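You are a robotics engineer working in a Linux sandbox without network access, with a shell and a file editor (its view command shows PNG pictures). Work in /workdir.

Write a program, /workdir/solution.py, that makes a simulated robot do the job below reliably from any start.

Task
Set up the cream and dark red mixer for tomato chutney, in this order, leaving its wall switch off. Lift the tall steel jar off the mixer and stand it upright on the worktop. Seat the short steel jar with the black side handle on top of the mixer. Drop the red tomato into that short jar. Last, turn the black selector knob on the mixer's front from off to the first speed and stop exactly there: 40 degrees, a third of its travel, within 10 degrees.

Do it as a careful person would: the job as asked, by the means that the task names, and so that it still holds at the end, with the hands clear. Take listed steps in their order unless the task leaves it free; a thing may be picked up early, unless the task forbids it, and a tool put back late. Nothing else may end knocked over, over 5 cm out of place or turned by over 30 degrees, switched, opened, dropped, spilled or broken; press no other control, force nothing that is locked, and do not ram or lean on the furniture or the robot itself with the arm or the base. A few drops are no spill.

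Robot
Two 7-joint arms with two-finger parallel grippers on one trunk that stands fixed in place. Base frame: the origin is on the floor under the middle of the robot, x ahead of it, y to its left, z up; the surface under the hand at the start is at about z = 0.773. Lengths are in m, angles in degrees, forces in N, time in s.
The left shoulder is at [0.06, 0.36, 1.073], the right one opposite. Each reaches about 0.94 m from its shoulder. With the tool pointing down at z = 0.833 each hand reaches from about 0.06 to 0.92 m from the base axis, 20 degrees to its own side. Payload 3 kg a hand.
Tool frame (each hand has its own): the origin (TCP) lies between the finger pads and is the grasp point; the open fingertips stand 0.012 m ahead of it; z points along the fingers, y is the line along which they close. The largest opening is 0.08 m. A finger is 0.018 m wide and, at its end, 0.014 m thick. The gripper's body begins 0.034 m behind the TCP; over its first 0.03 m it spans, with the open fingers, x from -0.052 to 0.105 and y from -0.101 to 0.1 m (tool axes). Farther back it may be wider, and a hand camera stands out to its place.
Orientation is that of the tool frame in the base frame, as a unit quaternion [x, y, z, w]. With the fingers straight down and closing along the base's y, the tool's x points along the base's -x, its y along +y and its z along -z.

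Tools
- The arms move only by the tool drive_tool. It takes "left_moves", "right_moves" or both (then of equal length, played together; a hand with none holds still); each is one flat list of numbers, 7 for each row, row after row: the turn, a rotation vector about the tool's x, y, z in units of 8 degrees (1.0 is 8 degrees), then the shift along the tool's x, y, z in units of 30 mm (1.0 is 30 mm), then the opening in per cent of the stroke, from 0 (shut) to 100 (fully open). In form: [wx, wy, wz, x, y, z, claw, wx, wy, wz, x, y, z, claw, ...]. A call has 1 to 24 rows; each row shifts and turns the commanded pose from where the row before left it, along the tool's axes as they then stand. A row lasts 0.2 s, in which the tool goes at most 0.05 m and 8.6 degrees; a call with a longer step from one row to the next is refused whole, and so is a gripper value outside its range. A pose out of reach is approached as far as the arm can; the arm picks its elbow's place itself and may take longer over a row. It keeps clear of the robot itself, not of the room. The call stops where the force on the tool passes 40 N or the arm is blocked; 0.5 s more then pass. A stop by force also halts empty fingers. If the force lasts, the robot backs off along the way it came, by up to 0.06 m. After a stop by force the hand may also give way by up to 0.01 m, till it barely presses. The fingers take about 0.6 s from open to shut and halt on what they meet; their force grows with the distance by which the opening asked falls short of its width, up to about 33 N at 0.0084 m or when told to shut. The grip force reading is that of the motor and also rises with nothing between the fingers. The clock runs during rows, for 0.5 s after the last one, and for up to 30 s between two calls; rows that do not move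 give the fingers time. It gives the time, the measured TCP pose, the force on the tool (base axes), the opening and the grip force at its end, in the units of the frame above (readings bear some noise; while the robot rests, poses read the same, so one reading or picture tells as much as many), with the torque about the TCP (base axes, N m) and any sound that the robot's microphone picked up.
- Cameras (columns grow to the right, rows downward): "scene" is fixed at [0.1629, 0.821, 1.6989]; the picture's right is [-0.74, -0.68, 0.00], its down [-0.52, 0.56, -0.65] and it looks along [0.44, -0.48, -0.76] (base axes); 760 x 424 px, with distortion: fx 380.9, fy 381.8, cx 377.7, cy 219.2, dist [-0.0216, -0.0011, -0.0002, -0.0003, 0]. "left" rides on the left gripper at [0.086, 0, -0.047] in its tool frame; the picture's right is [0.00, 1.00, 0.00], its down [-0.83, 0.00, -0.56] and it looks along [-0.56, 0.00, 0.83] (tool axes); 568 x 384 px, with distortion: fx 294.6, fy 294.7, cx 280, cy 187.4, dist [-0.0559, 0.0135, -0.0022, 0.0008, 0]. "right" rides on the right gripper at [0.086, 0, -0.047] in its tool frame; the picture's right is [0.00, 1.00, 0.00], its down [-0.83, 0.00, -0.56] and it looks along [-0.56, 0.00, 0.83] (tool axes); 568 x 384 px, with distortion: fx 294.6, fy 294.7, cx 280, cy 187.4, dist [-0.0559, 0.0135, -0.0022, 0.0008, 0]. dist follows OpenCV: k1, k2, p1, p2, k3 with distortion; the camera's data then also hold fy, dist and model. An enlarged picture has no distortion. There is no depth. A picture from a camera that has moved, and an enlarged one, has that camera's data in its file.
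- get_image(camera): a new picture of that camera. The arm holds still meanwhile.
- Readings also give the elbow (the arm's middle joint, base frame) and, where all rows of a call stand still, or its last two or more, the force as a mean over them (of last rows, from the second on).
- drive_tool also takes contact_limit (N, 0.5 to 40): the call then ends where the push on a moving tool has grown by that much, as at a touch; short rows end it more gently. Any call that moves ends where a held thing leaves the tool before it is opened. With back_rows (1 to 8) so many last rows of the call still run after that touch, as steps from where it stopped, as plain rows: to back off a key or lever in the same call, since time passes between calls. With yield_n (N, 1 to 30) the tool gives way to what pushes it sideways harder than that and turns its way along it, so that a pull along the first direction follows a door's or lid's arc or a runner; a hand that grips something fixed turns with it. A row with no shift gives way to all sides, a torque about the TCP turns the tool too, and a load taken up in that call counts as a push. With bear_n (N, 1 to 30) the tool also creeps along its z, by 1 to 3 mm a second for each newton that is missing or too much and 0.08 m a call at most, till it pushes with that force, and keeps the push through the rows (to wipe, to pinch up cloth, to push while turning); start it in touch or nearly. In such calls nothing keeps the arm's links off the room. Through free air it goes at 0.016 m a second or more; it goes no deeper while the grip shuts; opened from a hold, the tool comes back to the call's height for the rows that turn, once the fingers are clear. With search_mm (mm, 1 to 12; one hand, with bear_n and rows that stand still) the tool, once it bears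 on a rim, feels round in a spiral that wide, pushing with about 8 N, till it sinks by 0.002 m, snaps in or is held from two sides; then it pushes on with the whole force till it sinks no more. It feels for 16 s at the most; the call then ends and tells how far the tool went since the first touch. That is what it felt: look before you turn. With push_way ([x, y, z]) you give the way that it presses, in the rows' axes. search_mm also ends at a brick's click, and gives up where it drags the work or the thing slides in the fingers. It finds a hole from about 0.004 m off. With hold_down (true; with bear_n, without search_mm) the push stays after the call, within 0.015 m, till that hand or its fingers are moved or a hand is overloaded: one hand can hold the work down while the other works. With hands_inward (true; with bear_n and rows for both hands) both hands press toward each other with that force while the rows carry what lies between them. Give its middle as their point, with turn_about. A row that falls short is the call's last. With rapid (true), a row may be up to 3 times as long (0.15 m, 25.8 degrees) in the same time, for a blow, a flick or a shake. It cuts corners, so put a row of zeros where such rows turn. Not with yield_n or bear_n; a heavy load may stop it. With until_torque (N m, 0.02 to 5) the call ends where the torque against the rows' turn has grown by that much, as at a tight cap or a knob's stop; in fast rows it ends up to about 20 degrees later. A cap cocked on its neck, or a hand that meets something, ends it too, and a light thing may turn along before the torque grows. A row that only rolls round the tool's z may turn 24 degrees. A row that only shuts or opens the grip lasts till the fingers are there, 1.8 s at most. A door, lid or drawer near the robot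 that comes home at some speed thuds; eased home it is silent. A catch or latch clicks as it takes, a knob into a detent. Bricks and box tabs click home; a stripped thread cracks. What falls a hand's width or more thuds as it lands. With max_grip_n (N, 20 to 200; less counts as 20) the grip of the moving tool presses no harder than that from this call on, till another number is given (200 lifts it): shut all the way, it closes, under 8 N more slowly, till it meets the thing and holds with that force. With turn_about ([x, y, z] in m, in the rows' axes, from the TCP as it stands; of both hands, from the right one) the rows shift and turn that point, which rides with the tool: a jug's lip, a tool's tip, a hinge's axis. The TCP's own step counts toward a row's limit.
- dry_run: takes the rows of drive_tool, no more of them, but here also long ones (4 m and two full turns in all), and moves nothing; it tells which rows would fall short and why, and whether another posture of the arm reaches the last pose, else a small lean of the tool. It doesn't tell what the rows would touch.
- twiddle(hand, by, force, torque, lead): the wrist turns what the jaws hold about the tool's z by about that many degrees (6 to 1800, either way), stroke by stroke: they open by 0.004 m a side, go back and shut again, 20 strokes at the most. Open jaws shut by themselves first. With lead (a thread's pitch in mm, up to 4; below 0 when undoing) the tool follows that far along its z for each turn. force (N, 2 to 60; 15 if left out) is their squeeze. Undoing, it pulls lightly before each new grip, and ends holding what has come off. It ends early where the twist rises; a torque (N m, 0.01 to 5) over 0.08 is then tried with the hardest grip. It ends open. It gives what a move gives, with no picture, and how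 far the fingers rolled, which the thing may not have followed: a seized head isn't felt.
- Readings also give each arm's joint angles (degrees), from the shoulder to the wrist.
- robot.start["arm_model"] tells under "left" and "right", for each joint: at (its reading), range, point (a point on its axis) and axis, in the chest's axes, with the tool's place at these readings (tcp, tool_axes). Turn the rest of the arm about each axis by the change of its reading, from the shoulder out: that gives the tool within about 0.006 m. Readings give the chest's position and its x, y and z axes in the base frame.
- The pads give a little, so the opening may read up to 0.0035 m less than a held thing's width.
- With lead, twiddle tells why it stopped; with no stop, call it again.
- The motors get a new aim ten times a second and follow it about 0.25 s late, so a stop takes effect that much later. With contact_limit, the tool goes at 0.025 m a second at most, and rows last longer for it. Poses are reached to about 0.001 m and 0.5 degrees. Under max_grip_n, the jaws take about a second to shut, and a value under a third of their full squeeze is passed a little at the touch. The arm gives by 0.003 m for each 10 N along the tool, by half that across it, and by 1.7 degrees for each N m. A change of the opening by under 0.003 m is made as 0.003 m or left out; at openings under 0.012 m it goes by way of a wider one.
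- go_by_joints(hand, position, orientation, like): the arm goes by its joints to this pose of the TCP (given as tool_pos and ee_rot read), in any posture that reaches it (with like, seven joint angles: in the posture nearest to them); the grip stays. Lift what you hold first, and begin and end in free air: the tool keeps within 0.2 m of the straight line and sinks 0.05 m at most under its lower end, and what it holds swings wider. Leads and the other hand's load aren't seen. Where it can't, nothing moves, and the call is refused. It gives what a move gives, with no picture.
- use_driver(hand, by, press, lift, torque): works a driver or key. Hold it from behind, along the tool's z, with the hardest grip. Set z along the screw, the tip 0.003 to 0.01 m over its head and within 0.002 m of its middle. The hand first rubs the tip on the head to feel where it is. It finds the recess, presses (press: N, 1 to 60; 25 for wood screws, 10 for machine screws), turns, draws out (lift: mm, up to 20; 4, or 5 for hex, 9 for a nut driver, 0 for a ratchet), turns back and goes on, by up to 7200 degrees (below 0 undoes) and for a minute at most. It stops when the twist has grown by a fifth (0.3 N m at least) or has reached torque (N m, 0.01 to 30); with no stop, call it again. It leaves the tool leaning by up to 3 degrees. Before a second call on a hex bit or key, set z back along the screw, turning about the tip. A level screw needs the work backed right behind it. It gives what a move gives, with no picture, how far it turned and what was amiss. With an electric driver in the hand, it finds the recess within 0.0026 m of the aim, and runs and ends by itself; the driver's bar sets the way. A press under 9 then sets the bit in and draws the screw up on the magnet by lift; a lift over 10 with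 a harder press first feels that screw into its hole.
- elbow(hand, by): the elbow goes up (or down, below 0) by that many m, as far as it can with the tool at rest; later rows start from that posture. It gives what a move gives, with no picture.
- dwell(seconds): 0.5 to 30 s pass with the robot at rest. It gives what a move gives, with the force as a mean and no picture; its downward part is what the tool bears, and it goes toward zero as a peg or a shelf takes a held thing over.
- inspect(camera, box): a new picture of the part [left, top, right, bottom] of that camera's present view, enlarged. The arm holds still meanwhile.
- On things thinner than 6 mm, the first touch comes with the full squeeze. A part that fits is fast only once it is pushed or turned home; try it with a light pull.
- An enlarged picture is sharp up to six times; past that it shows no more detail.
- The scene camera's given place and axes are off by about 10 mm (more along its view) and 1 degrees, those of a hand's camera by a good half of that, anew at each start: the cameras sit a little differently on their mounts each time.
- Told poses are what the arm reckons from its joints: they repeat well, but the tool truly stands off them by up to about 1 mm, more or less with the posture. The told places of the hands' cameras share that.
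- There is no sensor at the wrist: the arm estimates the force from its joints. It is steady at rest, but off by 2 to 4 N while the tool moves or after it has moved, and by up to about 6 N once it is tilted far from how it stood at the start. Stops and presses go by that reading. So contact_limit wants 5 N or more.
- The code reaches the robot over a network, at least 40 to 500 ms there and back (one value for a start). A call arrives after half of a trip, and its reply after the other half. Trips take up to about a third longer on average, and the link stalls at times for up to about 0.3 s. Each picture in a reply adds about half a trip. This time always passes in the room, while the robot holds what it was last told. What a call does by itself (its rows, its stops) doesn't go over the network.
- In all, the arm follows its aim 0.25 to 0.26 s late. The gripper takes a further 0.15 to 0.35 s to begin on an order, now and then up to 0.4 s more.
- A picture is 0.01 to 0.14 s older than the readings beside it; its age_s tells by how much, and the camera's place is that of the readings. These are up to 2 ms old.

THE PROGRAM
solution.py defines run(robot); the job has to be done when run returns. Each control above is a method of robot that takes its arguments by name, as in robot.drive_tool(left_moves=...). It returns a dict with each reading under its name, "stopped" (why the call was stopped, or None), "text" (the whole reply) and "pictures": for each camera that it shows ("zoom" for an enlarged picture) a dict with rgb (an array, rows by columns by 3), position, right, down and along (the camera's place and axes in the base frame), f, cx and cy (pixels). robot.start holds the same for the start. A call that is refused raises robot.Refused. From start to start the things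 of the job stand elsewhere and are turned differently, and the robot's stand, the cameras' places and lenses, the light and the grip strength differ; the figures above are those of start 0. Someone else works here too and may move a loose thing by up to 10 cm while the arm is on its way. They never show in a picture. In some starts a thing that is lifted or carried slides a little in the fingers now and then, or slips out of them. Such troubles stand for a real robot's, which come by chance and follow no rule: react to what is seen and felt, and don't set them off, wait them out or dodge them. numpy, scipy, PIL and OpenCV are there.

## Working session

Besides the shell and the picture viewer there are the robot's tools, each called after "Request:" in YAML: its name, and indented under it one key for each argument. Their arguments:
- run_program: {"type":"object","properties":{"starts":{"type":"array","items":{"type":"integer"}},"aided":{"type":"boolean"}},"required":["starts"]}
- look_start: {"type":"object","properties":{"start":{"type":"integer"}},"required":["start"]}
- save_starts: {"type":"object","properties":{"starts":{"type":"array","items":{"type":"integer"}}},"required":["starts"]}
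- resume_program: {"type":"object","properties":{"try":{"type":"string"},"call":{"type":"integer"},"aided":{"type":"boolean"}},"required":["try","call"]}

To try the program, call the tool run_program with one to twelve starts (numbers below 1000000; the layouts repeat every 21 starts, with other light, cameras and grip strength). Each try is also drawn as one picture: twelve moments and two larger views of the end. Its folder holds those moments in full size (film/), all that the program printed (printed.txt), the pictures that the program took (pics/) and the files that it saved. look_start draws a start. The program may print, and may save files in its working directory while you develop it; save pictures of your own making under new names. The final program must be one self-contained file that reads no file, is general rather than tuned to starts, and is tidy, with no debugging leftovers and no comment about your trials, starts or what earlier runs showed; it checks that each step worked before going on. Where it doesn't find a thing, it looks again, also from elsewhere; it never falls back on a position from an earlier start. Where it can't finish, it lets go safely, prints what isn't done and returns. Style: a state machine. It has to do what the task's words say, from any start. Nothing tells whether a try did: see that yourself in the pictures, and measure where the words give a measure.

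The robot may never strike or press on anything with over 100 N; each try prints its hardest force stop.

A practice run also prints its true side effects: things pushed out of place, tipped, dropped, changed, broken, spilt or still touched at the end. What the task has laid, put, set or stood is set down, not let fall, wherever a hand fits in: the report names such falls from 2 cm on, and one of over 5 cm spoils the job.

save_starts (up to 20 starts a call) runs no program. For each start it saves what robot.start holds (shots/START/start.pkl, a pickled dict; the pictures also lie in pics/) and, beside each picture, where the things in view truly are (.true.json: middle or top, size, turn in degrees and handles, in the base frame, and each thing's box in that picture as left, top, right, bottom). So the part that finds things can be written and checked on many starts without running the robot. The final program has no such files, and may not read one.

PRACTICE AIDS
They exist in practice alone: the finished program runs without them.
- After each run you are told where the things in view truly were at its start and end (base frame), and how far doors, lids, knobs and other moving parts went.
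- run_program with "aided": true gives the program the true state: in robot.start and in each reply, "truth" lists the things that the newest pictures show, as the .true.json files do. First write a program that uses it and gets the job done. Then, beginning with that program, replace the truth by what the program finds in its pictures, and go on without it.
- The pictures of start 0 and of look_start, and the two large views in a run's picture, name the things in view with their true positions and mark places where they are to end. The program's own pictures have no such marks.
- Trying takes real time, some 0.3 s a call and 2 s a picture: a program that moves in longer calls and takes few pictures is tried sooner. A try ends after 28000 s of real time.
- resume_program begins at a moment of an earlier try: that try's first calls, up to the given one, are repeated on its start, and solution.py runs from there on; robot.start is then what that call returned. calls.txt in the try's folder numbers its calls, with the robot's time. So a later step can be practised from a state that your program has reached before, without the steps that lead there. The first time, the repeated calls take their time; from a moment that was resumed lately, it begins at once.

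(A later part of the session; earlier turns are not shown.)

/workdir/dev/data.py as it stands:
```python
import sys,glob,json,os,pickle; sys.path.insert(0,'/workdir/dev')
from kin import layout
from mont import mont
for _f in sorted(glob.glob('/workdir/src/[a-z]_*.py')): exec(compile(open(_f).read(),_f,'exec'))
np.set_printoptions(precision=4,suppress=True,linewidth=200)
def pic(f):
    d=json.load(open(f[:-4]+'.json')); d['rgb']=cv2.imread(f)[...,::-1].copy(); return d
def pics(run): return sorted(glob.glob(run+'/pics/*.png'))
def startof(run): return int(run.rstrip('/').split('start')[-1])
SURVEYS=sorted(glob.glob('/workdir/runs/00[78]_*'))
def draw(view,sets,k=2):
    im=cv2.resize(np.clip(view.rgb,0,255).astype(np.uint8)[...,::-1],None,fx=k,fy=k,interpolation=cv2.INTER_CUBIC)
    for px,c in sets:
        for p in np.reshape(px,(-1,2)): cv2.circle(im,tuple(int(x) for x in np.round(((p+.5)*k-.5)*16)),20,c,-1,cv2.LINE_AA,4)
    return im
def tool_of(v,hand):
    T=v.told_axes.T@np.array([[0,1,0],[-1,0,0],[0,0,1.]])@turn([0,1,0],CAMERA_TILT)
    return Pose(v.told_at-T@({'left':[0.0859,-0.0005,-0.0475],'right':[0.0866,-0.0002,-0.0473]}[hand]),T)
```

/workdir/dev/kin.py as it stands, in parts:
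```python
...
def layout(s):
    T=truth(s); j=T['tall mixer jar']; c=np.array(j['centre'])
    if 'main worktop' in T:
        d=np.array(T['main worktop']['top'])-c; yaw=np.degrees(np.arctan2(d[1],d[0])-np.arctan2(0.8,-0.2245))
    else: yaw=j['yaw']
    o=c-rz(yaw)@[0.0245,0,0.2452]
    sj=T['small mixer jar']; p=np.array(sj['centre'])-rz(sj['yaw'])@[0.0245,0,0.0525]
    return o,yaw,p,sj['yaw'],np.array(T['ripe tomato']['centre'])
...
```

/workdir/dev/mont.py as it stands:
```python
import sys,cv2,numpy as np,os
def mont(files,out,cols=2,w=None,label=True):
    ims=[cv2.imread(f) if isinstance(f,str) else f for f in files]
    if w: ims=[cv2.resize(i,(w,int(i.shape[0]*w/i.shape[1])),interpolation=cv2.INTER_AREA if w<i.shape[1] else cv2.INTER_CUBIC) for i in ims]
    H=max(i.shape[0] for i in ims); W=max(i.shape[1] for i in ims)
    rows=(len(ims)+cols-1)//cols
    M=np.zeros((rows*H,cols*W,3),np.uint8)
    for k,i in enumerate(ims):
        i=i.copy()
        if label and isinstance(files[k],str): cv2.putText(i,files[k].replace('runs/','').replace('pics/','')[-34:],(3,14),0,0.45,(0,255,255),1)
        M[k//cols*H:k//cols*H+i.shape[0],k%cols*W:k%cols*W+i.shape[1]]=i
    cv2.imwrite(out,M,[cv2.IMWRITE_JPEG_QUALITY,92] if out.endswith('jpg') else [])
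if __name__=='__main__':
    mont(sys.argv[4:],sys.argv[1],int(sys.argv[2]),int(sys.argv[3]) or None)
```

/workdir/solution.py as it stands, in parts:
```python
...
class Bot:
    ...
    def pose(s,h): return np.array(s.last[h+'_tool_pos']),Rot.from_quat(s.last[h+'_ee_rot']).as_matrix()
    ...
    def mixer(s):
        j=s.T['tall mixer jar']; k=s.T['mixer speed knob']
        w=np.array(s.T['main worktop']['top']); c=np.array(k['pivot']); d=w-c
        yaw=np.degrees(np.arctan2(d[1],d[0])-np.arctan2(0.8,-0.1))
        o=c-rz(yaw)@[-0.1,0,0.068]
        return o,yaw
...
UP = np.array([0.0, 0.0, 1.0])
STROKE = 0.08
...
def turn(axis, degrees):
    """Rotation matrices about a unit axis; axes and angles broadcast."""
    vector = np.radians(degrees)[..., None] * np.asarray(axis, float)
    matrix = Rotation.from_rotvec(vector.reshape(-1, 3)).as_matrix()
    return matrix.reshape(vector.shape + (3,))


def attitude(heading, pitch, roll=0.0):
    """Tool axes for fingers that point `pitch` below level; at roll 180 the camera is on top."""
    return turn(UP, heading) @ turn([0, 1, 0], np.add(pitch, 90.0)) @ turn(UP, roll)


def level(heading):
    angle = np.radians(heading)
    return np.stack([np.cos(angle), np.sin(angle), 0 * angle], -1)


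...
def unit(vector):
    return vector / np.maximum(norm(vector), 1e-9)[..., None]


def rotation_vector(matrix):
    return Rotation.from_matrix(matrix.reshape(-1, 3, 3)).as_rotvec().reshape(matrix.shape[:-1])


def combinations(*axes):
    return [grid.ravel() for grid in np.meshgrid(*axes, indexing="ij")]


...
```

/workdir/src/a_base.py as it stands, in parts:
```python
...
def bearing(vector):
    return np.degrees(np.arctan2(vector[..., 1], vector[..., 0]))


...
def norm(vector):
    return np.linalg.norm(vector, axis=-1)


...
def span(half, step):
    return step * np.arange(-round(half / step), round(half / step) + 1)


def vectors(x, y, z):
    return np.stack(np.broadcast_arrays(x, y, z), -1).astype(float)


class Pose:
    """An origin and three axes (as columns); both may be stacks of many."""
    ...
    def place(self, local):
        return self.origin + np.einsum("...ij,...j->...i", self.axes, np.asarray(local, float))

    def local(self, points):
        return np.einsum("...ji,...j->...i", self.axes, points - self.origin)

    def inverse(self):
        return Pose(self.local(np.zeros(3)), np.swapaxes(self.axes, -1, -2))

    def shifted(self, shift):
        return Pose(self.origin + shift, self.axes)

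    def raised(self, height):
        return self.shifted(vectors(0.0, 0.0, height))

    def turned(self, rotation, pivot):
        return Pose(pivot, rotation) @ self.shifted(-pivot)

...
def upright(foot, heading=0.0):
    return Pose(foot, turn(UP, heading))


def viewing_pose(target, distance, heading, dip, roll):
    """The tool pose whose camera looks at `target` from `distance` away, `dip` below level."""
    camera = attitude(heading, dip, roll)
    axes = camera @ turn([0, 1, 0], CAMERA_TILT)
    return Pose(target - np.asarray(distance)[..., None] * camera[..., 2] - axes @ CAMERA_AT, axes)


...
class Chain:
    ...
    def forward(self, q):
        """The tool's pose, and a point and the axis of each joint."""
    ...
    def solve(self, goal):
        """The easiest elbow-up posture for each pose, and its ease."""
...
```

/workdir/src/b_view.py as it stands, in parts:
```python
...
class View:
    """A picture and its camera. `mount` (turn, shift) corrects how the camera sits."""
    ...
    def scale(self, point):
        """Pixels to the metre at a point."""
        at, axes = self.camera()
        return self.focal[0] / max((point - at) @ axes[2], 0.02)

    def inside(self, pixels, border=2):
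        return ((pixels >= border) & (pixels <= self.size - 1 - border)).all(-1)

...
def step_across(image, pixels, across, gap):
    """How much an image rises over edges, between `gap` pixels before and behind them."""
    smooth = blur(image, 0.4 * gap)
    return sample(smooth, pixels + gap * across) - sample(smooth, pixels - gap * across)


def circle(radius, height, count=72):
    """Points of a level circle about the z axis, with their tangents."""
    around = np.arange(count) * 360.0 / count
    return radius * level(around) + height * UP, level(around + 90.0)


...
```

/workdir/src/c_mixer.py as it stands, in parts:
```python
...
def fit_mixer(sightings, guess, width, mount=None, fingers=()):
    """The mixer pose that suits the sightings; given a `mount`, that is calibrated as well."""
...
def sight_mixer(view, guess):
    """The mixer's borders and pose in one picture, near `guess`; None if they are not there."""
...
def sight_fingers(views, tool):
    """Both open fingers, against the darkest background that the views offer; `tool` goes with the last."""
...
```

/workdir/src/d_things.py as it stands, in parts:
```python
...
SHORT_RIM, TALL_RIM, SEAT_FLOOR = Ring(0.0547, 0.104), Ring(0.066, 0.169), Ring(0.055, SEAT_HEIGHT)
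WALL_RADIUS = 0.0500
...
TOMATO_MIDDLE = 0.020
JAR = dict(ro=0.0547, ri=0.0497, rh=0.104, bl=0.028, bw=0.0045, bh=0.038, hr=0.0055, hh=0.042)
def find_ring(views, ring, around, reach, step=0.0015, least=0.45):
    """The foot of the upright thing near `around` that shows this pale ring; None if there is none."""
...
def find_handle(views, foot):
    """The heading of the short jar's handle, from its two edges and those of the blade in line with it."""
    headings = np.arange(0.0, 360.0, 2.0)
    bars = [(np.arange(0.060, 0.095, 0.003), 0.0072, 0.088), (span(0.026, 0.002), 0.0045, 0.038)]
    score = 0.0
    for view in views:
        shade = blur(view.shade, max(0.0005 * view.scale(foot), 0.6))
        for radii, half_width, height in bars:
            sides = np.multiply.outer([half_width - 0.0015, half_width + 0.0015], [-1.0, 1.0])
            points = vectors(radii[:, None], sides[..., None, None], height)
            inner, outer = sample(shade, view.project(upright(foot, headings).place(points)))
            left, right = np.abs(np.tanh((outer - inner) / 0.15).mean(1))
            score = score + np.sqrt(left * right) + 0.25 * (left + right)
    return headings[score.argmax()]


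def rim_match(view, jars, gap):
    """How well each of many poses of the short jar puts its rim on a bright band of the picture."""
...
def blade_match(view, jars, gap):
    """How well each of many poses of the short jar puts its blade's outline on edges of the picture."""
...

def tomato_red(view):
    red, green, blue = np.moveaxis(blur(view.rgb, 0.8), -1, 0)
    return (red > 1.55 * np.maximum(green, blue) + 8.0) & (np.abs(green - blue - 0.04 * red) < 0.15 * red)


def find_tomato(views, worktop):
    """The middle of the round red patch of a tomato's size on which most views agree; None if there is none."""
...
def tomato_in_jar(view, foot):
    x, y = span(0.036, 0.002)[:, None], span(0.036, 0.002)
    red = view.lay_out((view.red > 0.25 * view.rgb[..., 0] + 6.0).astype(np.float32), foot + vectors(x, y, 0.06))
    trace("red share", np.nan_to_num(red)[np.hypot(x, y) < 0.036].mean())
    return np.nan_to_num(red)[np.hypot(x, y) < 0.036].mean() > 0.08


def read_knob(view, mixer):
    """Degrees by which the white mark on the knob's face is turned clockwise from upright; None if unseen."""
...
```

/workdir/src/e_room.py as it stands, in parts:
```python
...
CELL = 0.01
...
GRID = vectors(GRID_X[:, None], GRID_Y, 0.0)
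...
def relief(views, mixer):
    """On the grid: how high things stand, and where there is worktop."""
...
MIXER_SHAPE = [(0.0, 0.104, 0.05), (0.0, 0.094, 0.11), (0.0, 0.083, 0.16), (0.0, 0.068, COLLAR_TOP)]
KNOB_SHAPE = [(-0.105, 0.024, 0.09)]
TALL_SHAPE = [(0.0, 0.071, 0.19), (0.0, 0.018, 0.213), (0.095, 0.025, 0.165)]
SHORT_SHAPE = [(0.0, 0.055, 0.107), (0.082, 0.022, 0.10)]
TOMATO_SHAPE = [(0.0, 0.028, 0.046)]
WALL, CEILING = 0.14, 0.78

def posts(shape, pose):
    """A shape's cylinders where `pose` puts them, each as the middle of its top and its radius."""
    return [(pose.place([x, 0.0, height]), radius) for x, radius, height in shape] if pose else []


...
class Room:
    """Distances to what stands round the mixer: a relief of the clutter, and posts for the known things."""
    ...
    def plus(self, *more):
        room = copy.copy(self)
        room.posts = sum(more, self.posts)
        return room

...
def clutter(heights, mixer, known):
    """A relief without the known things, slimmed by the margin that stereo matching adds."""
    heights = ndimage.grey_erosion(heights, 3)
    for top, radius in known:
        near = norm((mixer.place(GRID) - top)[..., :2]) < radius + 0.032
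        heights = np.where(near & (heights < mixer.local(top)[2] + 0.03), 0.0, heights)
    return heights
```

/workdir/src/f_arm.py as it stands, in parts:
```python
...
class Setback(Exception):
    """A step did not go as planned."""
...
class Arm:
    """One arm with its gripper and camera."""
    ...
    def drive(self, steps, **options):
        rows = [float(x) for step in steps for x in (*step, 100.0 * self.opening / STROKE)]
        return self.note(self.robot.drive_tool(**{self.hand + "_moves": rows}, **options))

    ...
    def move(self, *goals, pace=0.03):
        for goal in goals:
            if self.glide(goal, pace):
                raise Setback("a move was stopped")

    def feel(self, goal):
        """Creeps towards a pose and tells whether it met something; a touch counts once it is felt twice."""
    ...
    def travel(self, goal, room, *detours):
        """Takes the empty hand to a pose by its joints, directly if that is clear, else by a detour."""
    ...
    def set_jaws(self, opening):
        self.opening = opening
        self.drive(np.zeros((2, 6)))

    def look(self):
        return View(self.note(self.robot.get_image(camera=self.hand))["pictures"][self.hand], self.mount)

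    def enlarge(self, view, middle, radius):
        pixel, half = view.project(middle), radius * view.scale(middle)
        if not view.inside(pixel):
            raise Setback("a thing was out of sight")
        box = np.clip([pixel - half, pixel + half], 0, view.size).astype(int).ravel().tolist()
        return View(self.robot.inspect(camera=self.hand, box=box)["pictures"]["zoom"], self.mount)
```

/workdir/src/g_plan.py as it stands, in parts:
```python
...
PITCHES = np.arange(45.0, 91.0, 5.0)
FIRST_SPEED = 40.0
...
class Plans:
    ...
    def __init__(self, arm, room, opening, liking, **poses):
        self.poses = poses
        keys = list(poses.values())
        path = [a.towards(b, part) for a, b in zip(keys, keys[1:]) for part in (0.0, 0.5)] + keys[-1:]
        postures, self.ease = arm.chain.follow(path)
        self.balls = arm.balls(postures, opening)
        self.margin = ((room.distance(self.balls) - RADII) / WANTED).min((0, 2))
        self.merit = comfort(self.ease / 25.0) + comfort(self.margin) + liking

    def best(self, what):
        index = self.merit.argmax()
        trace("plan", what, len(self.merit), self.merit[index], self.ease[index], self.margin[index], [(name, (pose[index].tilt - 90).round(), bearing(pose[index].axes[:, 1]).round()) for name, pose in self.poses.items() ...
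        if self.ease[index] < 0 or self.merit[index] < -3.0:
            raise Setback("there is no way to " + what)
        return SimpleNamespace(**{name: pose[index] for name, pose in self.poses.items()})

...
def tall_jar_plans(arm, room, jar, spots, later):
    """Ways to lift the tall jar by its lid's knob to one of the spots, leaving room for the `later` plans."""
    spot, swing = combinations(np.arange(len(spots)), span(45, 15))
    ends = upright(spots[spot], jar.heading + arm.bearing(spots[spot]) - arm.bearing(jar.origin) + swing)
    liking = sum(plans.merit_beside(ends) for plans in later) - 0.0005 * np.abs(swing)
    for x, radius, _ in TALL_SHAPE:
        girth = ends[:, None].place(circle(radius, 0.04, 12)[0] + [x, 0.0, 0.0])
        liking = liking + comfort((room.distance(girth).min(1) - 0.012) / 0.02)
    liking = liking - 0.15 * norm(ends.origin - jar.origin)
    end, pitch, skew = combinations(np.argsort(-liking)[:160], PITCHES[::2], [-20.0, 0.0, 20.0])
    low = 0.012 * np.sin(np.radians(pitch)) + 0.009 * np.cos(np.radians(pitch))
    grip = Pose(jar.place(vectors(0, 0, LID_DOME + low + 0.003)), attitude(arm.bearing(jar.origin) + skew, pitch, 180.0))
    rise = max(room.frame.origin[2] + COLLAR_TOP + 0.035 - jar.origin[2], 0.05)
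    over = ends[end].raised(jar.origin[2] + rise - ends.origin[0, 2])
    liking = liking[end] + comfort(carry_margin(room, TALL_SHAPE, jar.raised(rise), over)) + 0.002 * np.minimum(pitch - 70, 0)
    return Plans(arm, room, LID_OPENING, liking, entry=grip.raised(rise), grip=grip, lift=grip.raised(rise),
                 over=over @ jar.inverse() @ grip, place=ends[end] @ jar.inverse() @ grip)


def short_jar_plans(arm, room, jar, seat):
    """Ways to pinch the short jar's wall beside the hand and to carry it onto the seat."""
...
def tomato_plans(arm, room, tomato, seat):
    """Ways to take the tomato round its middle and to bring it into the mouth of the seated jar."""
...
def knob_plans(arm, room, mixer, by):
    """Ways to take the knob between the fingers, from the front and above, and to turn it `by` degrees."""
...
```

```bash
cd /workdir && cat > dev/t_survey.py <<'E'
import builtins
builtins.trace=lambda *a:None
from data import *
ST=np.array([(-.40,-.17),(-.33,-.12),(-.41,-.05),(-.32,.03),(-.40,.11),(-.32,.19)])
for s in range(21):
    st=pickle.load(open(f'/workdir/shots/{s}/start.pkl','rb')); o,yaw,sj,sy,tom=layout(s); m=upright(o,yaw)
    arm=Arm(SimpleNamespace(start=st),'left' if o[1]>0.0 else 'right')
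    P=m.place(np.c_[ST,np.zeros(6)]); out=[]
    for roll in (0,172):
        g=viewing_pose(P,np.full(6,.55),arm.bearing(P),90.,roll*arm.side); q,e=arm.chain.solve(g); _,pts,_=arm.chain.forward(q)
        out.append('%s wristD %.2f'%(e.round(),norm((pts[:,5]-arm.chain.shoulder)[:,:2]).min()))
    print(s,arm.hand[0],*out,m.local(np.array(st['left_tool_pos'])).round(2),m.local(np.array(st['right_tool_pos'])).round(2))
E
python3 dev/t_survey.py; cat dev/lib0.py; cat dev/t_cal.py
```

```text
0 r [ 56.  35.  55. -90.  20. -90.] wristD 0.49 [22. 30. 23. 37. 33. 38.] wristD 0.17 [-0.16  0.36  0.46] [-0.26 -0.12  0.5 ]
1 r [ 58.  44.  53. -90. -90. -90.] wristD 0.46 [19. 27. 24. 39. 39. 38.] wristD 0.14 [-0.31  0.38  0.48] [-0.27 -0.09  0.39]
2 r [ 57.  55.  57.  42.  45. -90.] wristD 0.39 [17. 22. 18. 29. 28. 41.] wristD 0.07 [-0.26  0.35  0.45] [-0.15 -0.11  0.43]
3 r [ 57.  47.  56.  23.  36. -90.] wristD 0.46 [20. 27. 21. 33. 30. 40.] wristD 0.14 [-0.19  0.35  0.4 ] [-0.39 -0.07  0.44]
4 r [ 44.  19.  55.  20.  49. -90.] wristD 0.51 [27. 34. 23. 33. 25. 38.] wristD 0.19 [-0.33  0.44  0.45] [-0.35 -0.04  0.45]
5 r [58. 51. 59. 49. 57. 28.] wristD 0.44 [19. 25. 17. 25. 20. 32.] wristD 0.12 [-0.31  0.43  0.44] [-0.36 -0.06  0.44]
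6 r [ 55.  31.  49. -90. -90. -90.] wristD 0.49 [23. 32. 26. 41. 39. 40.] wristD 0.17 [-0.28  0.35  0.39] [-0.3  -0.16  0.46]
7 r [ 45.  14.  52. -90.  38. -90.] wristD 0.52 [27. 34. 24. 37. 29. 39.] wristD 0.20 [-0.45  0.33  0.5 ] [-0.48 -0.02  0.41]
8 r [ 59.  57.  59.  47.  54. -90.] wristD 0.41 [15. 21. 16. 26. 24. 38.] wristD 0.09 [-0.31  0.39  0.48] [-0.23 -0.11  0.42]
9 l [-90. -90. -90. -90.  52.  42.] wristD 0.51 [40. 40. 37. 39. 25. 29.] wristD 0.19 [-0.38  0.33  0.46] [-0.36 -0.04  0.48]
10 r [59. 57. 59. 56. 58. 32.] wristD 0.40 [16. 20. 15. 22. 19. 30.] wristD 0.08 [-0.2   0.42  0.49] [-0.23 -0.1   0.44]
11 r [39. 11. 56. 26. 55.  9.] wristD 0.51 [29. 34. 23. 32. 23. 35.] wristD 0.19 [-0.28  0.4   0.46] [-0.46 -0.03  0.48]
12 r [ 46. -90.  43. -90. -90. -90.] wristD 0.54 [27. 36. 28. 40. 38. 39.] wristD 0.22 [-0.25  0.39  0.46] [-0.31 -0.05  0.4 ]
13 r [55. 49. 57. 50. 56. 36.] wristD 0.43 [22. 26. 19. 26. 20. 30.] wristD 0.11 [-0.18  0.42  0.42] [-0.39 -0.08  0.43]
14 r [ 59.  55.  58.  28.  32. -90.] wristD 0.43 [16. 23. 19. 32. 31. 38.] wristD 0.11 [-0.21  0.37  0.4 ] [-0.17 -0.04  0.42]
15 l [-90. -90. -90. -90.  38.  14.] wristD 0.55 [40. 40. 41. 41. 30. 35.] wristD 0.23 [-0.32  0.35  0.48] [-0.31 -0.11  0.41]
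16 r [ 51.  32.  57.  32.  54. -90.] wristD 0.49 [24. 31. 21. 31. 23. 36.] wristD 0.17 [-0.39  0.38  0.43] [-0.46 -0.08  0.41]
17 r [ 53.  23.  48. -90. -90. -90.] wristD 0.51 [25. 33. 27. 41. 37. 40.] wristD 0.19 [-0.29  0.31  0.5 ] [-0.39 -0.1   0.43]
18 r [ 55.  37.  54. -90.  -0. -90.] wristD 0.48 [22. 30. 25. 39. 36. 40.] wristD 0.16 [-0.32  0.33  0.39] [-0.21 -0.08  0.47]
19 r [ 57.  53.  57.  33.  42. -90.] wristD 0.44 [18. 25. 19. 31. 28. 40.] wristD 0.12 [-0.32  0.41  0.47] [-0.3  -0.03  0.48]
20 r [ 53.  20.  41. -90. -90. -90.] wristD 0.51 [25. 34. 29. 40. 41. 40.] wristD 0.19 [-0.34  0.32  0.41] [-0.29 -0.15  0.48]
import numpy as np, json, pickle, cv2
from scipy.spatial.transform import Rotation as Rot
np.set_printoptions(precision=4,suppress=True,linewidth=200)
def rz(a): return Rot.from_euler('z',a,degrees=True).as_matrix()
def ry(a): return Rot.from_euler('y',a,degrees=True).as_matrix()
def rx(a): return Rot.from_euler('x',a,degrees=True).as_matrix()
DOWN=np.diag([-1.,1,-1])
def att(head,pitch,roll=0):
    return rz(head)@ry(pitch-90)@DOWN@rz(roll)
class Bot:
    def __init__(s,robot):
        s.r=robot; s.last=robot.start; s.grip={h:100*s.last[h+'_width']/0.08 for h in('left','right')}
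        for h in s.grip:
            s.grip[h]=0 if s.last[h+'_grip_force']>5 else min(100,s.grip[h])
        s.T={}; s.note(robot.start)
        s.cmd={h:s.pose(h) for h in ('left','right')}
    def note(s,r):
        if 'left_tool_pos' in r: s.last=r
        for t in r.get('truth',[]): s.T[t['name']]=t
        return r
    def pose(s,h): return np.array(s.last[h+'_tool_pos']),Rot.from_quat(s.last[h+'_ee_rot']).as_matrix()
    def show(s,h,tag=''):
        r=s.last; p,R=s.pose(h)
        extra=[l for l in r['text'].split('\n') if not l.startswith(('left_','right_','time','chest')) and 'joints allow' not in l]
        print(tag,'t',r['time'],'p',p,'err',(p-s.cmd[h][0])*1000,np.degrees(Rot.from_matrix(s.cmd[h][1].T@R).as_rotvec()).round(1),'F',r[h+'_force'],'T',r[h+'_torque'],'w',r[h+'_width'],'g',r[h+'_grip_force'],'q',r[h+'_joint angles'],r['stopped'],extra)
    def rows(s,h,way,step=0.04,turn=7):
        p,R=s.cmd[h]; out=[]
        for P,Q in way:
            P=p if P is None else np.array(P,float); Q=R if Q is None else Q
            w=Rot.from_matrix(R.T@Q).as_rotvec()
            n=int(max(1,np.ceil(np.linalg.norm(P-p)/step),np.ceil(np.degrees(np.linalg.norm(w))/turn)))
            d=(P-p)/n
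            for i in range(n):
                out.append([*(np.degrees(w/n)/8),*(R.T@d/0.03),s.grip[h]])
                R=R@Rot.from_rotvec(w/n).as_matrix(); p=p+d
        return out,(p,R)
    def go(s,h,*way,step=0.04,turn=7,tag='go',**kw):
        rows,end=s.rows(h,way,step,turn)
        for i in range(0,len(rows),24):
            r=s.note(s.r.drive_tool(**{h+'_moves':[float(x) for row in rows[i:i+24] for x in row]},**kw))
            if r['stopped']: break
        s.cmd[h]=end
        s.show(h,tag)
        if r['stopped'] or 'out of reach' in r['text']: s.cmd[h]=s.pose(h)
        return r
    def jaw(s,h,w,n=3,**kw):
        s.grip[h]=w/0.08*100
        r=s.note(s.r.drive_tool(**{h+'_moves':[0,0,0,0,0,0,s.grip[h]]*n},**kw)); s.show(h,'jaw'); return r
    def joints(s,h,p,R,like=None):
        kw={} if like is None else {'like':[float(x) for x in like]}
        r=s.note(s.r.go_by_joints(hand=h,position=[float(x) for x in p],orientation=Rot.from_matrix(R).as_quat().tolist(),**kw)); s.cmd[h]=(np.array(p,float),R); s.show(h,'joints'); return r
    def pic(s,c): return s.note(s.r.get_image(camera=c))['pictures'][c]
    def zoom(s,c,cam,P,rad):
        u=proj(cam,np.array([P]))[0]; d=(np.array(P)-cam['position'])@cam['along']; k=rad*cam['f']/d
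        H,W=cam['rgb'].shape[:2]
        box=[max(0,u[0]-k),max(0,u[1]-k),min(W,u[0]+k),min(H,u[1]+k)]
        try: return s.note(s.r.inspect(camera=c,box=[int(round(x)) for x in box]))['pictures']['zoom']
        except s.r.Refused as e: print('refused',e)
    def mixer(s):
        j=s.T['tall mixer jar']; k=s.T['mixer speed knob']
        w=np.array(s.T['main worktop']['top']); c=np.array(k['pivot']); d=w-c
        yaw=np.degrees(np.arctan2(d[1],d[0])-np.arctan2(0.8,-0.1))
        o=c-rz(yaw)@[-0.1,0,0.068]
        return o,yaw
def proj(cam,P):
    d=np.asarray(P,float)-cam['position']; z=d@cam['along']; x=d@cam['right']/z; y=d@cam['down']/z
    if 'dist' in cam:
        k1,k2,p1,p2,k3=cam['dist']; r=x*x+y*y; g=1+r*(k1+r*(k2+r*k3))
        x,y=x*g+2*p1*x*y+p2*(r+2*x*x),y*g+p1*(r+2*y*y)+2*p2*x*y
    return np.stack([cam['cx']+cam['f']*x,cam['cy']+cam.get('fy',cam['f'])*y],-1)
from data import *
ims=[]; ALL=[]
for run in SURVEYS:
    P=pics(run); hand='left' if 'left' in P[-1] else 'right'; o,yaw,sj,sy,tom=layout(startof(run)%21); true=upright(o,yaw); mt=np.zeros(6)
    S=[s for s in (sight_mixer(View(pic(f),mt),true) for f in P if 'zoom' in f) if s]
    V=[View(pic(f),mt) for f in P[4:10] if hand in f]; F=sight_fingers(V,tool_of(V[-1],hand))
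    m=true
    for w in (30,5,1): m=fit_mixer(S,m,w,mt,F)
    print(startof(run),hand,len(S),len(F),'err',((m.origin-o)*1000).round(1),'%.1f'%(m.heading-yaw),'mount',np.degrees(mt[:3]).round(2),(mt[3:]*1000).round(1),'res',[round(float(np.median(np.abs(s.misfit(m)))),1) for s in S],[round(float(np.median(np.abs(s.misfit(s.pose)))),1) for s in F])
    ALL.append((true,mt,S,F))
    if F:
        v=F[0].view; v.rgb=np.repeat(v.grey[...,None],3,2); ims.append(draw(v,[(s.pixels,(0,0,255)) for s in F],1)[240:])
mont(ims[:8],'/workdir/view/a.jpg',2)
```

```bash
cd /workdir && python3 dev/mont.py /tmp/m.jpg 3 560 runs/018_start4/pics/060* runs/018_start4/pics/067*.png runs/018_start4/pics/088*.png runs/006_start4/pics/031*.png runs/006_start4/pics/037*.png runs/006_start4/pics/046*.png 2>&1 | tail -3 || true; ls runs/018_start4/pics/060*; python3 dev/mont.py /tmp/m.jpg 3 560 runs/018_start4/pics/060*.png runs/018_start4/pics/067*.png runs/018_start4/pics/088*.png runs/006_start4/pics/031*.png runs/006_start4/pics/037*.png runs/006_start4/pics/046*.png
```

```text
    if w: ims=[cv2.resize(i,(w,int(i.shape[0]*w/i.shape[1])),interpolation=cv2.INTER_AREA if w<i.shape[1] else cv2.INTER_CUBIC) for i in ims]
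                                   ^^^^^^^
AttributeError: 'NoneType' object has no attribute 'shape'
runs/018_start4/pics/060_right.json
runs/018_start4/pics/060_right.png
```

View /tmp/m.jpg

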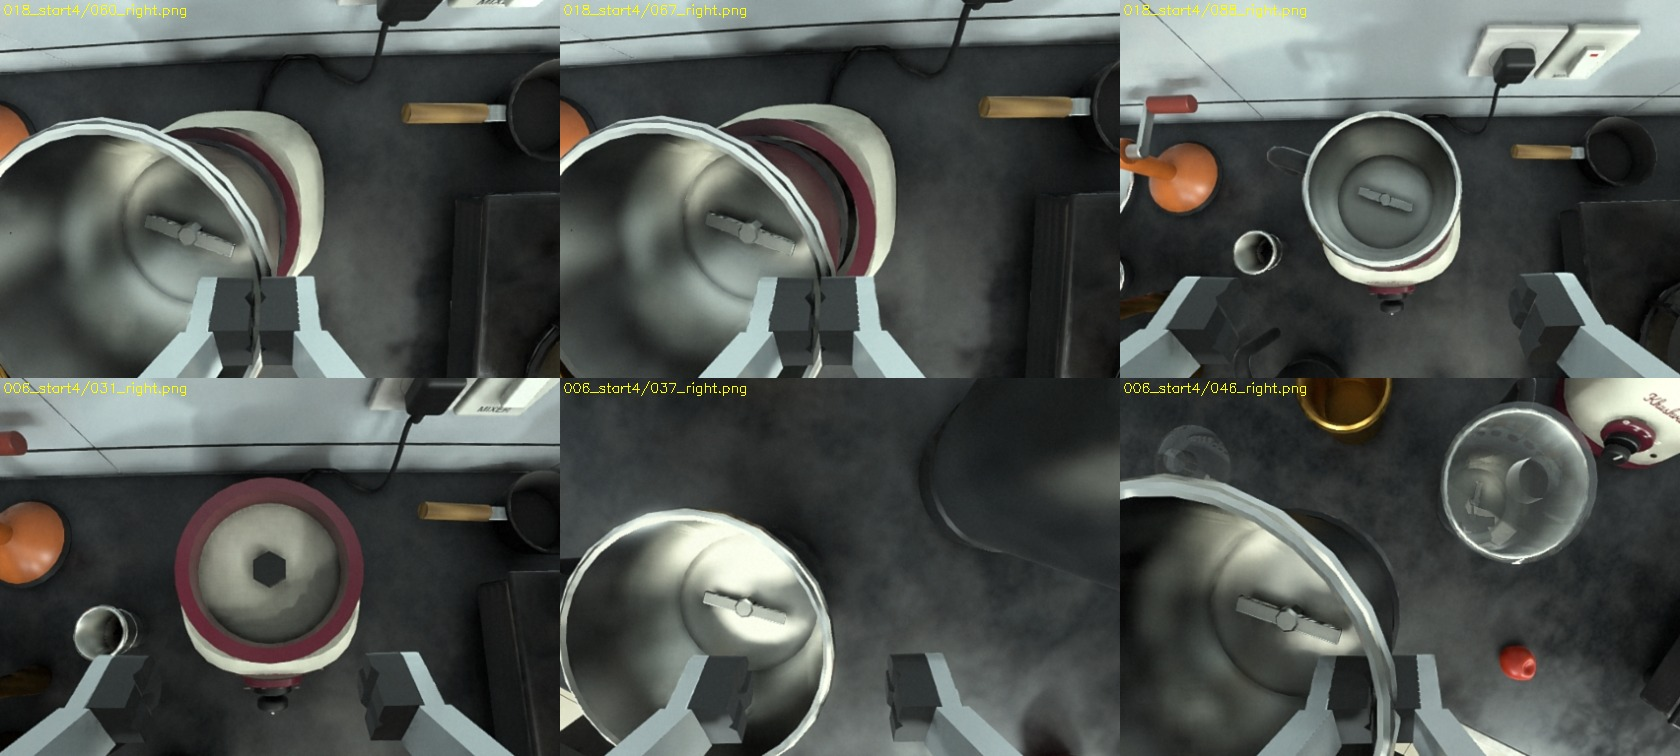

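```bash
cd /workdir && python3 - <<'E'
p='src/d_things.py'; s=open(p).read()
s=s.replace('''def tomato_red(view):''','''def refine_jar(views, jar, spread, rounds, liking=lambda jars: 0.0):
    """The pose of the short jar near `jar` that suits the views best, by random search that narrows down."""
    random = np.random.default_rng(0)
    middle = jar.place([0.0, 0.0, 0.07])
    mean, cover = np.zeros(6), np.diag([1.0, 1.0, 1.0, 1200.0, 1200.0, 1500.0]) ** 2 * spread ** 2

    def moved(x):
        return jar.turned(turn(unit(x[..., 3:]), norm(x[..., 3:])), middle).shifted(x[..., :3])

    for blurring in np.geomspace(0.7 * spread, 0.0005, rounds):
        trials = random.multivariate_normal(mean, cover, 400)
        jars, score = moved(trials), 0.0
        for view in views:
            gap = max(blurring * view.scale(middle), 1.5)
            score = score + rim_match(view, jars, gap) + blade_match(view, jars, gap) + liking(jars)
        best = trials[np.argsort(-score)[:40]]
        mean, cover = best.mean(0), 0.3 * cover + 0.9 * np.cov(best.T)
    trace("refined", [(rim_match(v, moved(mean[None]), 1.5).round(2), blade_match(v, moved(mean[None]), 1.5).round(2)) for v in views], liking(moved(mean[None])))
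    return moved(mean), score.max() / len(views)


def fit_held_jar(view, tool, guess):
    """The pose of the short jar in the fingers, where it may have slid and swung; None if it is not there."""
    def pinched(jars):
        wall = norm(jars.local(tool.origin)[..., :2]) - WALL_RADIUS
        return -0.02 * ((wall / 0.002) ** 2 + (jars.axes[..., 2] @ tool.axes[:, 1] / 0.05) ** 2)

    x, y, spin = combinations(span(0.028, 0.002), span(0.028, 0.002), span(24, 6))
    jars = guess @ upright(vectors(x, y, 0.0), spin)
    jar = jars[(blade_match(view, jars, 3.0) - 100.0 * (x * x + y * y)).argmax()]
    hub = jar.place([0.0, 0.0, JAR['bh']])
    depth, swing, lean = combinations(span(0.021, 0.003), span(24, 2), span(8, 2))
    jars = jar.turned(turn(tool.axes[:, 1], swing) @ turn(unit(np.cross(tool.axes[:, 1], UP)), lean), hub)
    jars = jars.shifted(depth[:, None] * unit(hub - view.at))
    jar, score = refine_jar([view], jars[(rim_match(view, jars, 6.0) + pinched(jars)).argmax()], 0.0015, 12, pinched)
    return jar if score > 0.5 else None


def tomato_red(view):''')
s=s.replace('''    score = 0.0
    for radius, weight in ((JAR['ro'], -0.6), (JAR['ri'], 0.4)):
        pixels, across = view.trace(jars[:, None], circle(radius, JAR['rh']))
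        score = score + weight * np.tanh(step_across(view.shade, pixels, across, gap) / 0.6) * view.inside(pixels)
    return score.mean(1)
''','''    score = 0.0
    for radius, weight in ((JAR['ro'], -0.6), (JAR['ri'], 0.4)):
        pixels, across = view.trace(jars[:, None], circle(radius, JAR['rh']))
        score = score + weight * np.tanh(step_across(view.shade, pixels, across, gap) / 0.6) * view.inside(pixels)
    return score.sum(1) / max(view.inside(pixels).sum(1).mean(), 12.0)
''')
open(p,'w').write(s)

p='src/g_plan.py'; s=open(p).read()
s=s.replace('''    spot, swing = combinations(np.arange(len(spots)), span(45, 15))
''','''    swings = span(45, 15)
    spot, swing = combinations(np.arange(len(spots)), swings)
''')
s=s.replace('''    end, pitch, skew = combinations(np.argsort(-liking)[:160], PITCHES[::2], [-20.0, 0.0, 20.0])
''','''    ranking = np.arange(len(spots)) * len(swings) + liking.reshape(len(spots), -1).argmax(1)
    ranking = ranking[np.argsort(-liking[ranking])]
    end, pitch, skew = combinations(ranking[:80], np.arange(35.0, 86.0, 10.0), [-20.0, 0.0, 20.0])
''')
s=s.replace("return SimpleNamespace(**{","return SimpleNamespace(opening=self.opening, **{").replace("        self.poses = poses\n","        self.poses, self.opening = poses, opening\n")
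open(p,'w').write(s)
p='src/e_room.py'; s=open(p).read()
s=s.replace("WALL, CEILING = 0.14, 0.78","WALL, CEILING = 0.145, 0.78")
open(p,'w').write(s)
E
cat > src/h_job.py <<'E'


# ---------------------------------------------------------------- the job

STEPS = ("stand the tall jar on the worktop", "seat the short jar on the mixer",
         "drop the tomato into the short jar", "turn the knob to the first speed")
SURVEY_LANE = vectors([-0.39, -0.32, -0.40, -0.32, -0.40, -0.32], [-0.17, -0.12, -0.05, 0.03, 0.11, 0.19], 0.0)
MOST_ATTEMPTS = 14


class Job:
    """The state machine. Each state is a method that returns the next state, or None at the end."""

    def __init__(self, robot):
        self.robot = robot
        self.arm, self.other = Arm(robot, "right"), Arm(robot, "left")
        self.mixer = self.room = self.worktop = None
        self.tall_jar = self.short_jar = self.tomato = None
        self.done = [False] * len(STEPS)
        self.plan, self.loaded, self.attempts = None, False, 0

    def run(self):
        state = self.find_mixer
        while state:
            trace("STATE", state.__name__)
            try:
                state = state()
            except (Setback, self.robot.Refused) as setback:
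                print("Setback in %s: %s" % (state.__name__, setback))
                trace("SETBACK", setback)
                self.attempts += 1
                state = self.recover if self.attempts < MOST_ATTEMPTS + 3 else None
        for step, done in zip(STEPS, self.done):
            if not done:
                print("Not done: " + step)

    # -- what the states share

    @property
    def seat(self):
        return self.mixer.raised(SEAT_HEIGHT)

    def on_mixer(self, thing):
        return thing is not None and self.mixer.local(thing.origin)[2] > 0.5 * SEAT_HEIGHT

    def things(self):
        return [(MIXER_SHAPE, self.mixer), (KNOB_SHAPE, self.mixer), (TALL_SHAPE, self.tall_jar),
                (SHORT_SHAPE, self.short_jar), (TOMATO_SHAPE, self.tomato)]

    def room_without(self, *shapes):
        return self.room.plus(*(posts(shape, pose) for shape, pose in self.things() if shape not in shapes))

    def go(self, goal, arm=None):
        arm = arm or self.arm
        before = self.mixer.place([-0.3, 0.0, 0.0])
        detours = [Pose(before + 0.46 * UP, attitude(arm.bearing(before), 80.0, arm.side * roll)) for roll in (90.0, 0.0, 170.0)]
        arm.travel(goal, self.room_without(), goal.raised(0.15), *detours)

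    def look_from(self, target, distance, dip, roll, skew=0.0):
        self.arm.set_jaws(STROKE)
        self.go(viewing_pose(target, distance, self.arm.bearing(target) + skew, dip, self.arm.side * roll))
        return self.arm.look()

    def begin(self, plan):
        self.go(plan.entry)
        self.plan = plan
        self.arm.set_jaws(plan.opening)

    def take_hold(self, least, most):
        self.arm.set_jaws(0.0)
        if not least <= self.arm.width <= most:
            raise Setback("the grip missed")

    def carry(self, *poses, pace=0.03):
        width, self.loaded = self.arm.width, True
        self.arm.move(*poses, pace=pace)
        if self.arm.width < 0.5 * width:
            raise Setback("the load was lost")

    def set_down(self, pose, slack):
        """Lowers the load onto what bears it, and tells how far over `pose` that was."""
        if not self.arm.feel(pose.raised(-slack)):
            raise Setback("the load met nothing to stand on")
        self.arm.move(self.arm.aim.raised(0.001))
        return self.arm.pose.origin[2] - pose.origin[2]

    def let_go(self, opening, rise):
        self.arm.set_jaws(opening)
        self.loaded = False
        self.arm.move(self.arm.aim.raised(0.03), pace=0.008)
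        self.arm.move(self.arm.aim.raised(rise - 0.03))
        self.plan = None

    # -- states that look

    def find_mixer(self):
        views = [View(picture, np.zeros(6)) for name, picture in self.robot.start["pictures"].items() if name != "scene"]
        self.mixer = find_mixer(views)
        if self.mixer is None:
            return None
        self.room = Room(self.mixer, np.full(GRID.shape[:2], 0.33))
        self.tall_jar = self.seat
        if self.mixer.origin[1] > 0.0:
            self.arm, self.other = self.other, self.arm
        return self.calibrate

    def calibrate(self):
        """Parks the other arm, then measures the mixer's pose and how the working arm's camera sits."""
        other = self.other
        self.go(Pose(other.chain.shoulder + [0.30, 0.08 * other.side, 0.22], attitude(15.0 * other.side, 85.0)), other)
        views, sightings = [], []
        for distance, dip, roll in ((0.41, 39.0, 0.0), (0.42, 55.0, 80.0), (0.45, 64.0, 160.0)):
            views.append(self.look_from(self.mixer.place([-0.03, 0.0, 0.18]), distance, dip, roll))
            sightings.append(sight_mixer(self.arm.enlarge(views[-1], self.mixer.place([-0.05, 0.0, 0.12]), 0.10), self.mixer))
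        sightings, fingers = [s for s in sightings if s], sight_fingers(views, self.arm.pose)
        if len(sightings) < 2:
            raise Setback("the mixer was not seen clearly")
        for width in (30.0, 5.0, 1.0):
            self.mixer = fit_mixer(sightings, self.mixer, width, self.arm.mount, fingers)
        trace("mixer", self.mixer.origin, self.mixer.heading, len(sightings), len(fingers), self.arm.mount)
        return self.inspect_mixer

    def inspect_mixer(self):
        """Finds out what is on the mixer."""
        views = [self.look_from(self.seat.place([0.0, 0.0, 0.09]), 0.33, dip, 172.0) for dip in (78.0, 62.0)]
        tall = find_ring(views, TALL_RIM, self.seat, (0.01, 0.01))
        short = find_ring(views, SHORT_RIM, self.seat, (0.04, 0.04)) if tall is None else None
        bare = find_ring(views, SEAT_FLOOR, self.mixer, (0.008, 0.008))
        trace("on mixer", [None if p is None else self.mixer.local(p) for p in (tall, short, bare)])
        if bare is not None:
            tall = short = None
        if tall is not None:
            self.tall_jar = upright(self.seat.origin, self.mixer.heading)
        elif self.on_mixer(self.tall_jar):
            self.tall_jar = None
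        if short is not None:
            heading = self.short_jar.heading if self.on_mixer(self.short_jar) else find_handle(views, short)
            self.short_jar = upright(short, heading)
        elif self.on_mixer(self.short_jar):
            self.short_jar = None
        self.done[1] = short is not None and norm(short - self.seat.origin) < 0.008
        self.done[2] = self.done[1] and tomato_in_jar(views[0], short)
        return self.survey

    def survey(self):
        """Finds out what stands on the worktop, and picks the next step."""
        shift = 0.02 * level(120.0 * self.attempts) * (self.attempts > 0)
        views = [self.look_from(self.mixer.place(station + shift), 0.55, 90.0, 172.0) for station in SURVEY_LANE]
        front, reach = self.mixer @ upright([-0.32, 0.14, 0.0]), (0.24, 0.34)
        if not self.on_mixer(self.tall_jar):
            foot = find_ring(views, TALL_RIM, front, reach)
            self.tall_jar = None if foot is None else upright(foot, self.tall_jar.heading if self.tall_jar else 0.0)
        self.done[0] = self.tall_jar is not None and not self.on_mixer(self.tall_jar)
        if not self.on_mixer(self.short_jar):
            foot = find_ring(views, SHORT_RIM, front, reach)
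            self.short_jar = None if foot is None else upright(foot, find_handle(views, foot))
        middle = None if self.done[2] else find_tomato(views, self.mixer.origin[2])
        self.tomato = None if middle is None else upright(middle - TOMATO_MIDDLE * UP)
        heights, self.worktop = relief(views, self.mixer)
        known = [post for thing in self.things() for post in posts(*thing)]
        self.room = Room(self.mixer, clutter(heights, self.mixer, known))
        trace("survey", self.done, [None if p is None else (self.mixer.local(p.origin), p.heading) for p in (self.tall_jar, self.short_jar, self.tomato)])
        states = ((self.tall_jar, self.take_tall_jar), (self.short_jar, self.take_short_jar),
                  (self.tomato, self.take_tomato), (self.mixer, self.turn_knob))
        for done, step, (thing, state) in zip(self.done, STEPS, states):
            if not done and thing is None:
                raise Setback("nothing was found to " + step)
            if not done:
                return state
        return None

    # -- states that act

    def take_tall_jar(self):
        arm, seat = self.arm, self.seat.origin
        later = [knob_plans(arm, self.room.plus(posts(MIXER_SHAPE, self.mixer)), self.mixer, FIRST_SPEED)]
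        if self.short_jar:
            later.append(short_jar_plans(arm, self.room_without(TALL_SHAPE, SHORT_SHAPE), self.short_jar, seat))
        if self.tomato:
            later.append(tomato_plans(arm, self.room_without(TALL_SHAPE, SHORT_SHAPE, TOMATO_SHAPE), self.tomato.place([0, 0, TOMATO_MIDDLE]), seat))
        room = self.room_without(TALL_SHAPE)
        inland = ndimage.distance_transform_edt(self.worktop, CELL) > 0.085
        spots = self.mixer.place(GRID[::2, ::2][(inland & (np.abs(GRID[..., 1]) < 0.33))[::2, ::2]])
        spots = spots[room.distance(spots + 0.1 * UP) > 0.085]
        self.begin(tall_jar_plans(arm, room, self.tall_jar, spots, later).best(STEPS[0]))
        if arm.feel(self.plan.grip) and norm(arm.pose.origin - self.plan.grip.origin) > 0.005:
            raise Setback("the fingers met something on their way")
        self.take_hold(0.015, 0.045)
        self.carry(self.plan.lift, pace=0.012)
        return self.stand_tall_jar

    def stand_tall_jar(self):
        plan = self.plan
        self.carry(plan.over, plan.place.raised(0.03))
        height = self.set_down(plan.place, 0.012)
        trace("tall jar down", height)
        if height > 0.018:
            raise Setback("something is under the tall jar")
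        self.tall_jar = plan.place @ plan.grip.inverse() @ self.tall_jar
        self.let_go(plan.opening, 0.15)
        return self.inspect_mixer

    def take_short_jar(self):
        arm = self.arm
        self.begin(short_jar_plans(arm, self.room_without(SHORT_SHAPE), self.short_jar, self.seat.origin).best(STEPS[1]))
        plan = self.plan
        for hover in (0.12, 0.05):
            arm.move(plan.grip.raised(hover), pace=0.02)
            foot = find_ring([arm.look()], SHORT_RIM, self.short_jar, (0.015, 0.015))
            if foot is None:
                raise Setback("the short jar is no longer where it was")
            trace("short jar off by", foot - self.short_jar.origin)
            plan.grip, self.short_jar = (pose.shifted(foot - self.short_jar.origin) for pose in (plan.grip, self.short_jar))
        if arm.feel(plan.grip) and norm(arm.pose.origin - plan.grip.origin) > 0.005:
            raise Setback("the fingers met something on their way")
        self.take_hold(0.0, 0.012)
        arm.look()
        self.carry(plan.grip.raised(0.03), pace=0.01)
        arm.look()
        self.carry(plan.lift)
        return self.seat_short_jar

    def seat_short_jar(self):
        arm, plan = self.arm, self.plan
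        held = plan.grip.inverse() @ self.short_jar
        self.carry(plan.over)

        def measure():
            jar = fit_held_jar(arm.look(), arm.pose, arm.pose @ held)
            if jar is None:
                raise Setback("the short jar is not in the fingers")
            trace("held", self.seat.local(jar.origin), jar.tilt, jar.heading, "moved", held.origin - arm.pose.local(jar.origin))
            return arm.pose.inverse() @ jar

        for nudge in [np.zeros(3)] * 2 + list(0.004 * level(np.array([0.0, 180.0, 90.0, 270.0]))):
            for hover in (0.045, 0.032):
                held = measure()
                seated = upright(self.seat.origin + nudge, (arm.pose @ held).heading)
                self.carry(seated.raised(hover) @ held.inverse(), pace=0.01)
            height = self.set_down(seated @ held.inverse(), 0.012)
            held = measure()
            trace("short jar down", height)
            if height < 0.01 and (arm.pose @ held).tilt < 6.0:
                self.short_jar = seated
                self.let_go(0.024, 0.09)
                return self.inspect_mixer
            self.carry(arm.aim.raised(0.05 - height), pace=0.01)
        raise Setback("the short jar does not go into its seat")

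    def take_tomato(self):
        arm, middle = self.arm, self.tomato.place([0, 0, TOMATO_MIDDLE])
        self.begin(tomato_plans(arm, self.room_without(TOMATO_SHAPE), middle, self.short_jar.origin).best(STEPS[2]))
        plan = self.plan
        for hover in (0.10, 0.05):
            arm.move(plan.grip.raised(hover), pace=0.02)
            seen = find_tomato([arm.look()], self.mixer.origin[2])
            if seen is None or norm(seen - middle) > 0.015:
                raise Setback("the tomato is no longer where it was")
            trace("tomato off by", seen - middle)
            plan.grip, middle = plan.grip.shifted(seen - middle), seen
        if arm.feel(plan.grip) and norm(arm.pose.origin - plan.grip.origin) > 0.005:
            raise Setback("the fingers met something on their way")
        for opening in np.arange(0.0625, 0.036, -0.0031):
            arm.set_jaws(opening)
            trace("squeeze", opening, arm.width, arm.squeeze)
            if arm.squeeze > 5.5:
                break
        else:
            raise Setback("the grip missed")
        arm.look()
        self.carry(plan.grip.raised(0.03), pace=0.01)
        self.carry(plan.lift)
        return self.drop_tomato

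    def drop_tomato(self):
        arm, plan = self.arm, self.plan
        self.carry(plan.over)
        arm.look()
        if arm.feel(plan.place) and norm(arm.pose.origin - plan.place.origin) > 0.012:
            raise Setback("the tomato met the jar's rim")
        for _ in range(4):
            arm.set_jaws(arm.opening + 0.0031)
            trace("squeeze", arm.opening, arm.width, arm.squeeze)
            if arm.squeeze < 0.6:
                break
        arm.look()
        self.tomato = None
        self.let_go(arm.opening, 0.08)
        return self.inspect_mixer

    def turn_knob(self):
        arm = self.arm

        def read():
            angle = read_knob(arm.enlarge(arm.look(), self.mixer.place(KNOB_FACE), 0.03), self.mixer)
            trace("knob at", angle)
            return angle

        self.begin(knob_plans(arm, self.room_without(KNOB_SHAPE), self.mixer, FIRST_SPEED).best(STEPS[3]))
        plan = self.plan
        arm.move(plan.near, pace=0.02)
        read()
        if arm.feel(plan.grip) and norm(arm.pose.origin - plan.grip.origin) > 0.005:
            raise Setback("the fingers met something on their way")
        self.take_hold(0.025, 0.05)
        arm.move(plan.turned, pace=0.005)
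        arm.set_jaws(plan.opening)
        arm.move(plan.clear, pace=0.01)
        angle = read()
        self.done[3] = angle is not None and abs(angle - FIRST_SPEED) < 8.0
        arm.move(plan.leave)
        self.plan = None
        return None

    def recover(self):
        return None


def run(robot):
    Job(robot).run()
E
cat > dev/z_dev.py <<'E'


# ---- development recorder
import pickle as _pickle, time as _time
np.set_printoptions(precision=4, suppress=True, linewidth=200)
_log = open("log.txt", "w", buffering=1)
_rec = []
_state = [None]
def trace(*a):
    if a[0] == "STATE": _state[0] = a[1]
    print(*[round(float(x), 4) if isinstance(x, (float, np.floating)) else x for x in a], file=_log)
class _Spy:
    def __init__(s, robot): s._r = robot; s.job = None
    def __getattr__(s, name):
        f = getattr(s._r, name)
        if name in ("start", "Refused"): return f
        def call(**kw):
            try: r = f(**kw)
            except s._r.Refused as e:
                trace("  REFUSED", name, e); raise
            h = kw.get("hand") or kw.get("camera") or ("left" if "left_moves" in kw else "right")
            if name in ("get_image", "inspect"):
                a = s.job.arm
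                p = {k: v for k, v in r["pictures"]["zoom" if name == "inspect" else h].items() if k != "rgb"}
                _rec.append(dict(state=_state[0], kind=name, hand=h, cam=p, mount=a.mount.copy(), truth=r.get("truth"),
                                 tool=(np.array(a.pose.origin), np.array(a.pose.axes)), width=a.width,
                                 things=[None if t is None else (np.array(t.origin), np.array(t.axes)) for _, t in s.job.things()],
                                 plan=None if s.job.plan is None else {k: (np.array(v.origin), np.array(v.axes)) for k, v in vars(s.job.plan).items() if isinstance(v, Pose)}))
                trace("  pic", len(_rec) - 1, name, [(t["name"], t.get("centre"), t.get("yaw"), t.get("tilt"), t.get("now"), t.get("foot_top_z")) for t in r.get("truth") or [] if _state[0] not in ("survey", "calibrate") and t["name"] in _WHAT.get(_state[0].split("_")[1], ())])
            else:
                extra = [l for l in r["text"].split("\n") if not l.startswith(("left_", "right_", "time", "chest")) and "joints allow" not in l]
                trace("  " + name[:5], h[0], "t", r["time"], r[h + "_tool_pos"], "F", r[h + "_force"], "w", r[h + "_width"], "g", r[h + "_grip_force"], "q", [round(x) for x in r[h + "_joint angles"]], extra or "")
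            return r
        return call
_WHAT = dict(tall=["tall mixer jar"], short=["small mixer jar"], tomato=["ripe tomato"], knob=["mixer speed knob"], mixer=["tall mixer jar", "small mixer jar", "ripe tomato"])
_glide = Arm.glide
def _g(self, goal, pace, **o):
    out = _glide(self, goal, pace, **o)
    e = 1000 * (self.pose.origin - self.aim.origin); w = np.degrees(rotation_vector(self.aim.axes.T @ self.pose.axes))
    if norm(e) > 1.5 or norm(w) > 0.8: trace("    off", e.round(1), w.round(1))
    return out
Arm.glide = _g
def run(robot):
    spy = _Spy(robot); spy.job = Job(spy)
    try: spy.job.run()
    finally: _pickle.dump(_rec, open("rec.pkl", "wb"))
E
cat > build.sh <<'E'
#!/bin/sh
cd /workdir && cat src/[a-h]_*.py dev/z_dev.py > solution.py && python3 -m py_compile solution.py
E
chmod +x build.sh; python3 - <<'E'
p='/workdir/src/f_arm.py'; s=open(p).read()
s=s.replace('''        self.opening = opening
        self.drive(np.zeros((2, 6)))
''','''        if abs(opening - self.opening) > 0.001:
            self.opening = opening
            self.drive(np.zeros((2, 6)))
''')
open(p,'w').write(s)
E
./build.sh
```

```text
(no output)
```

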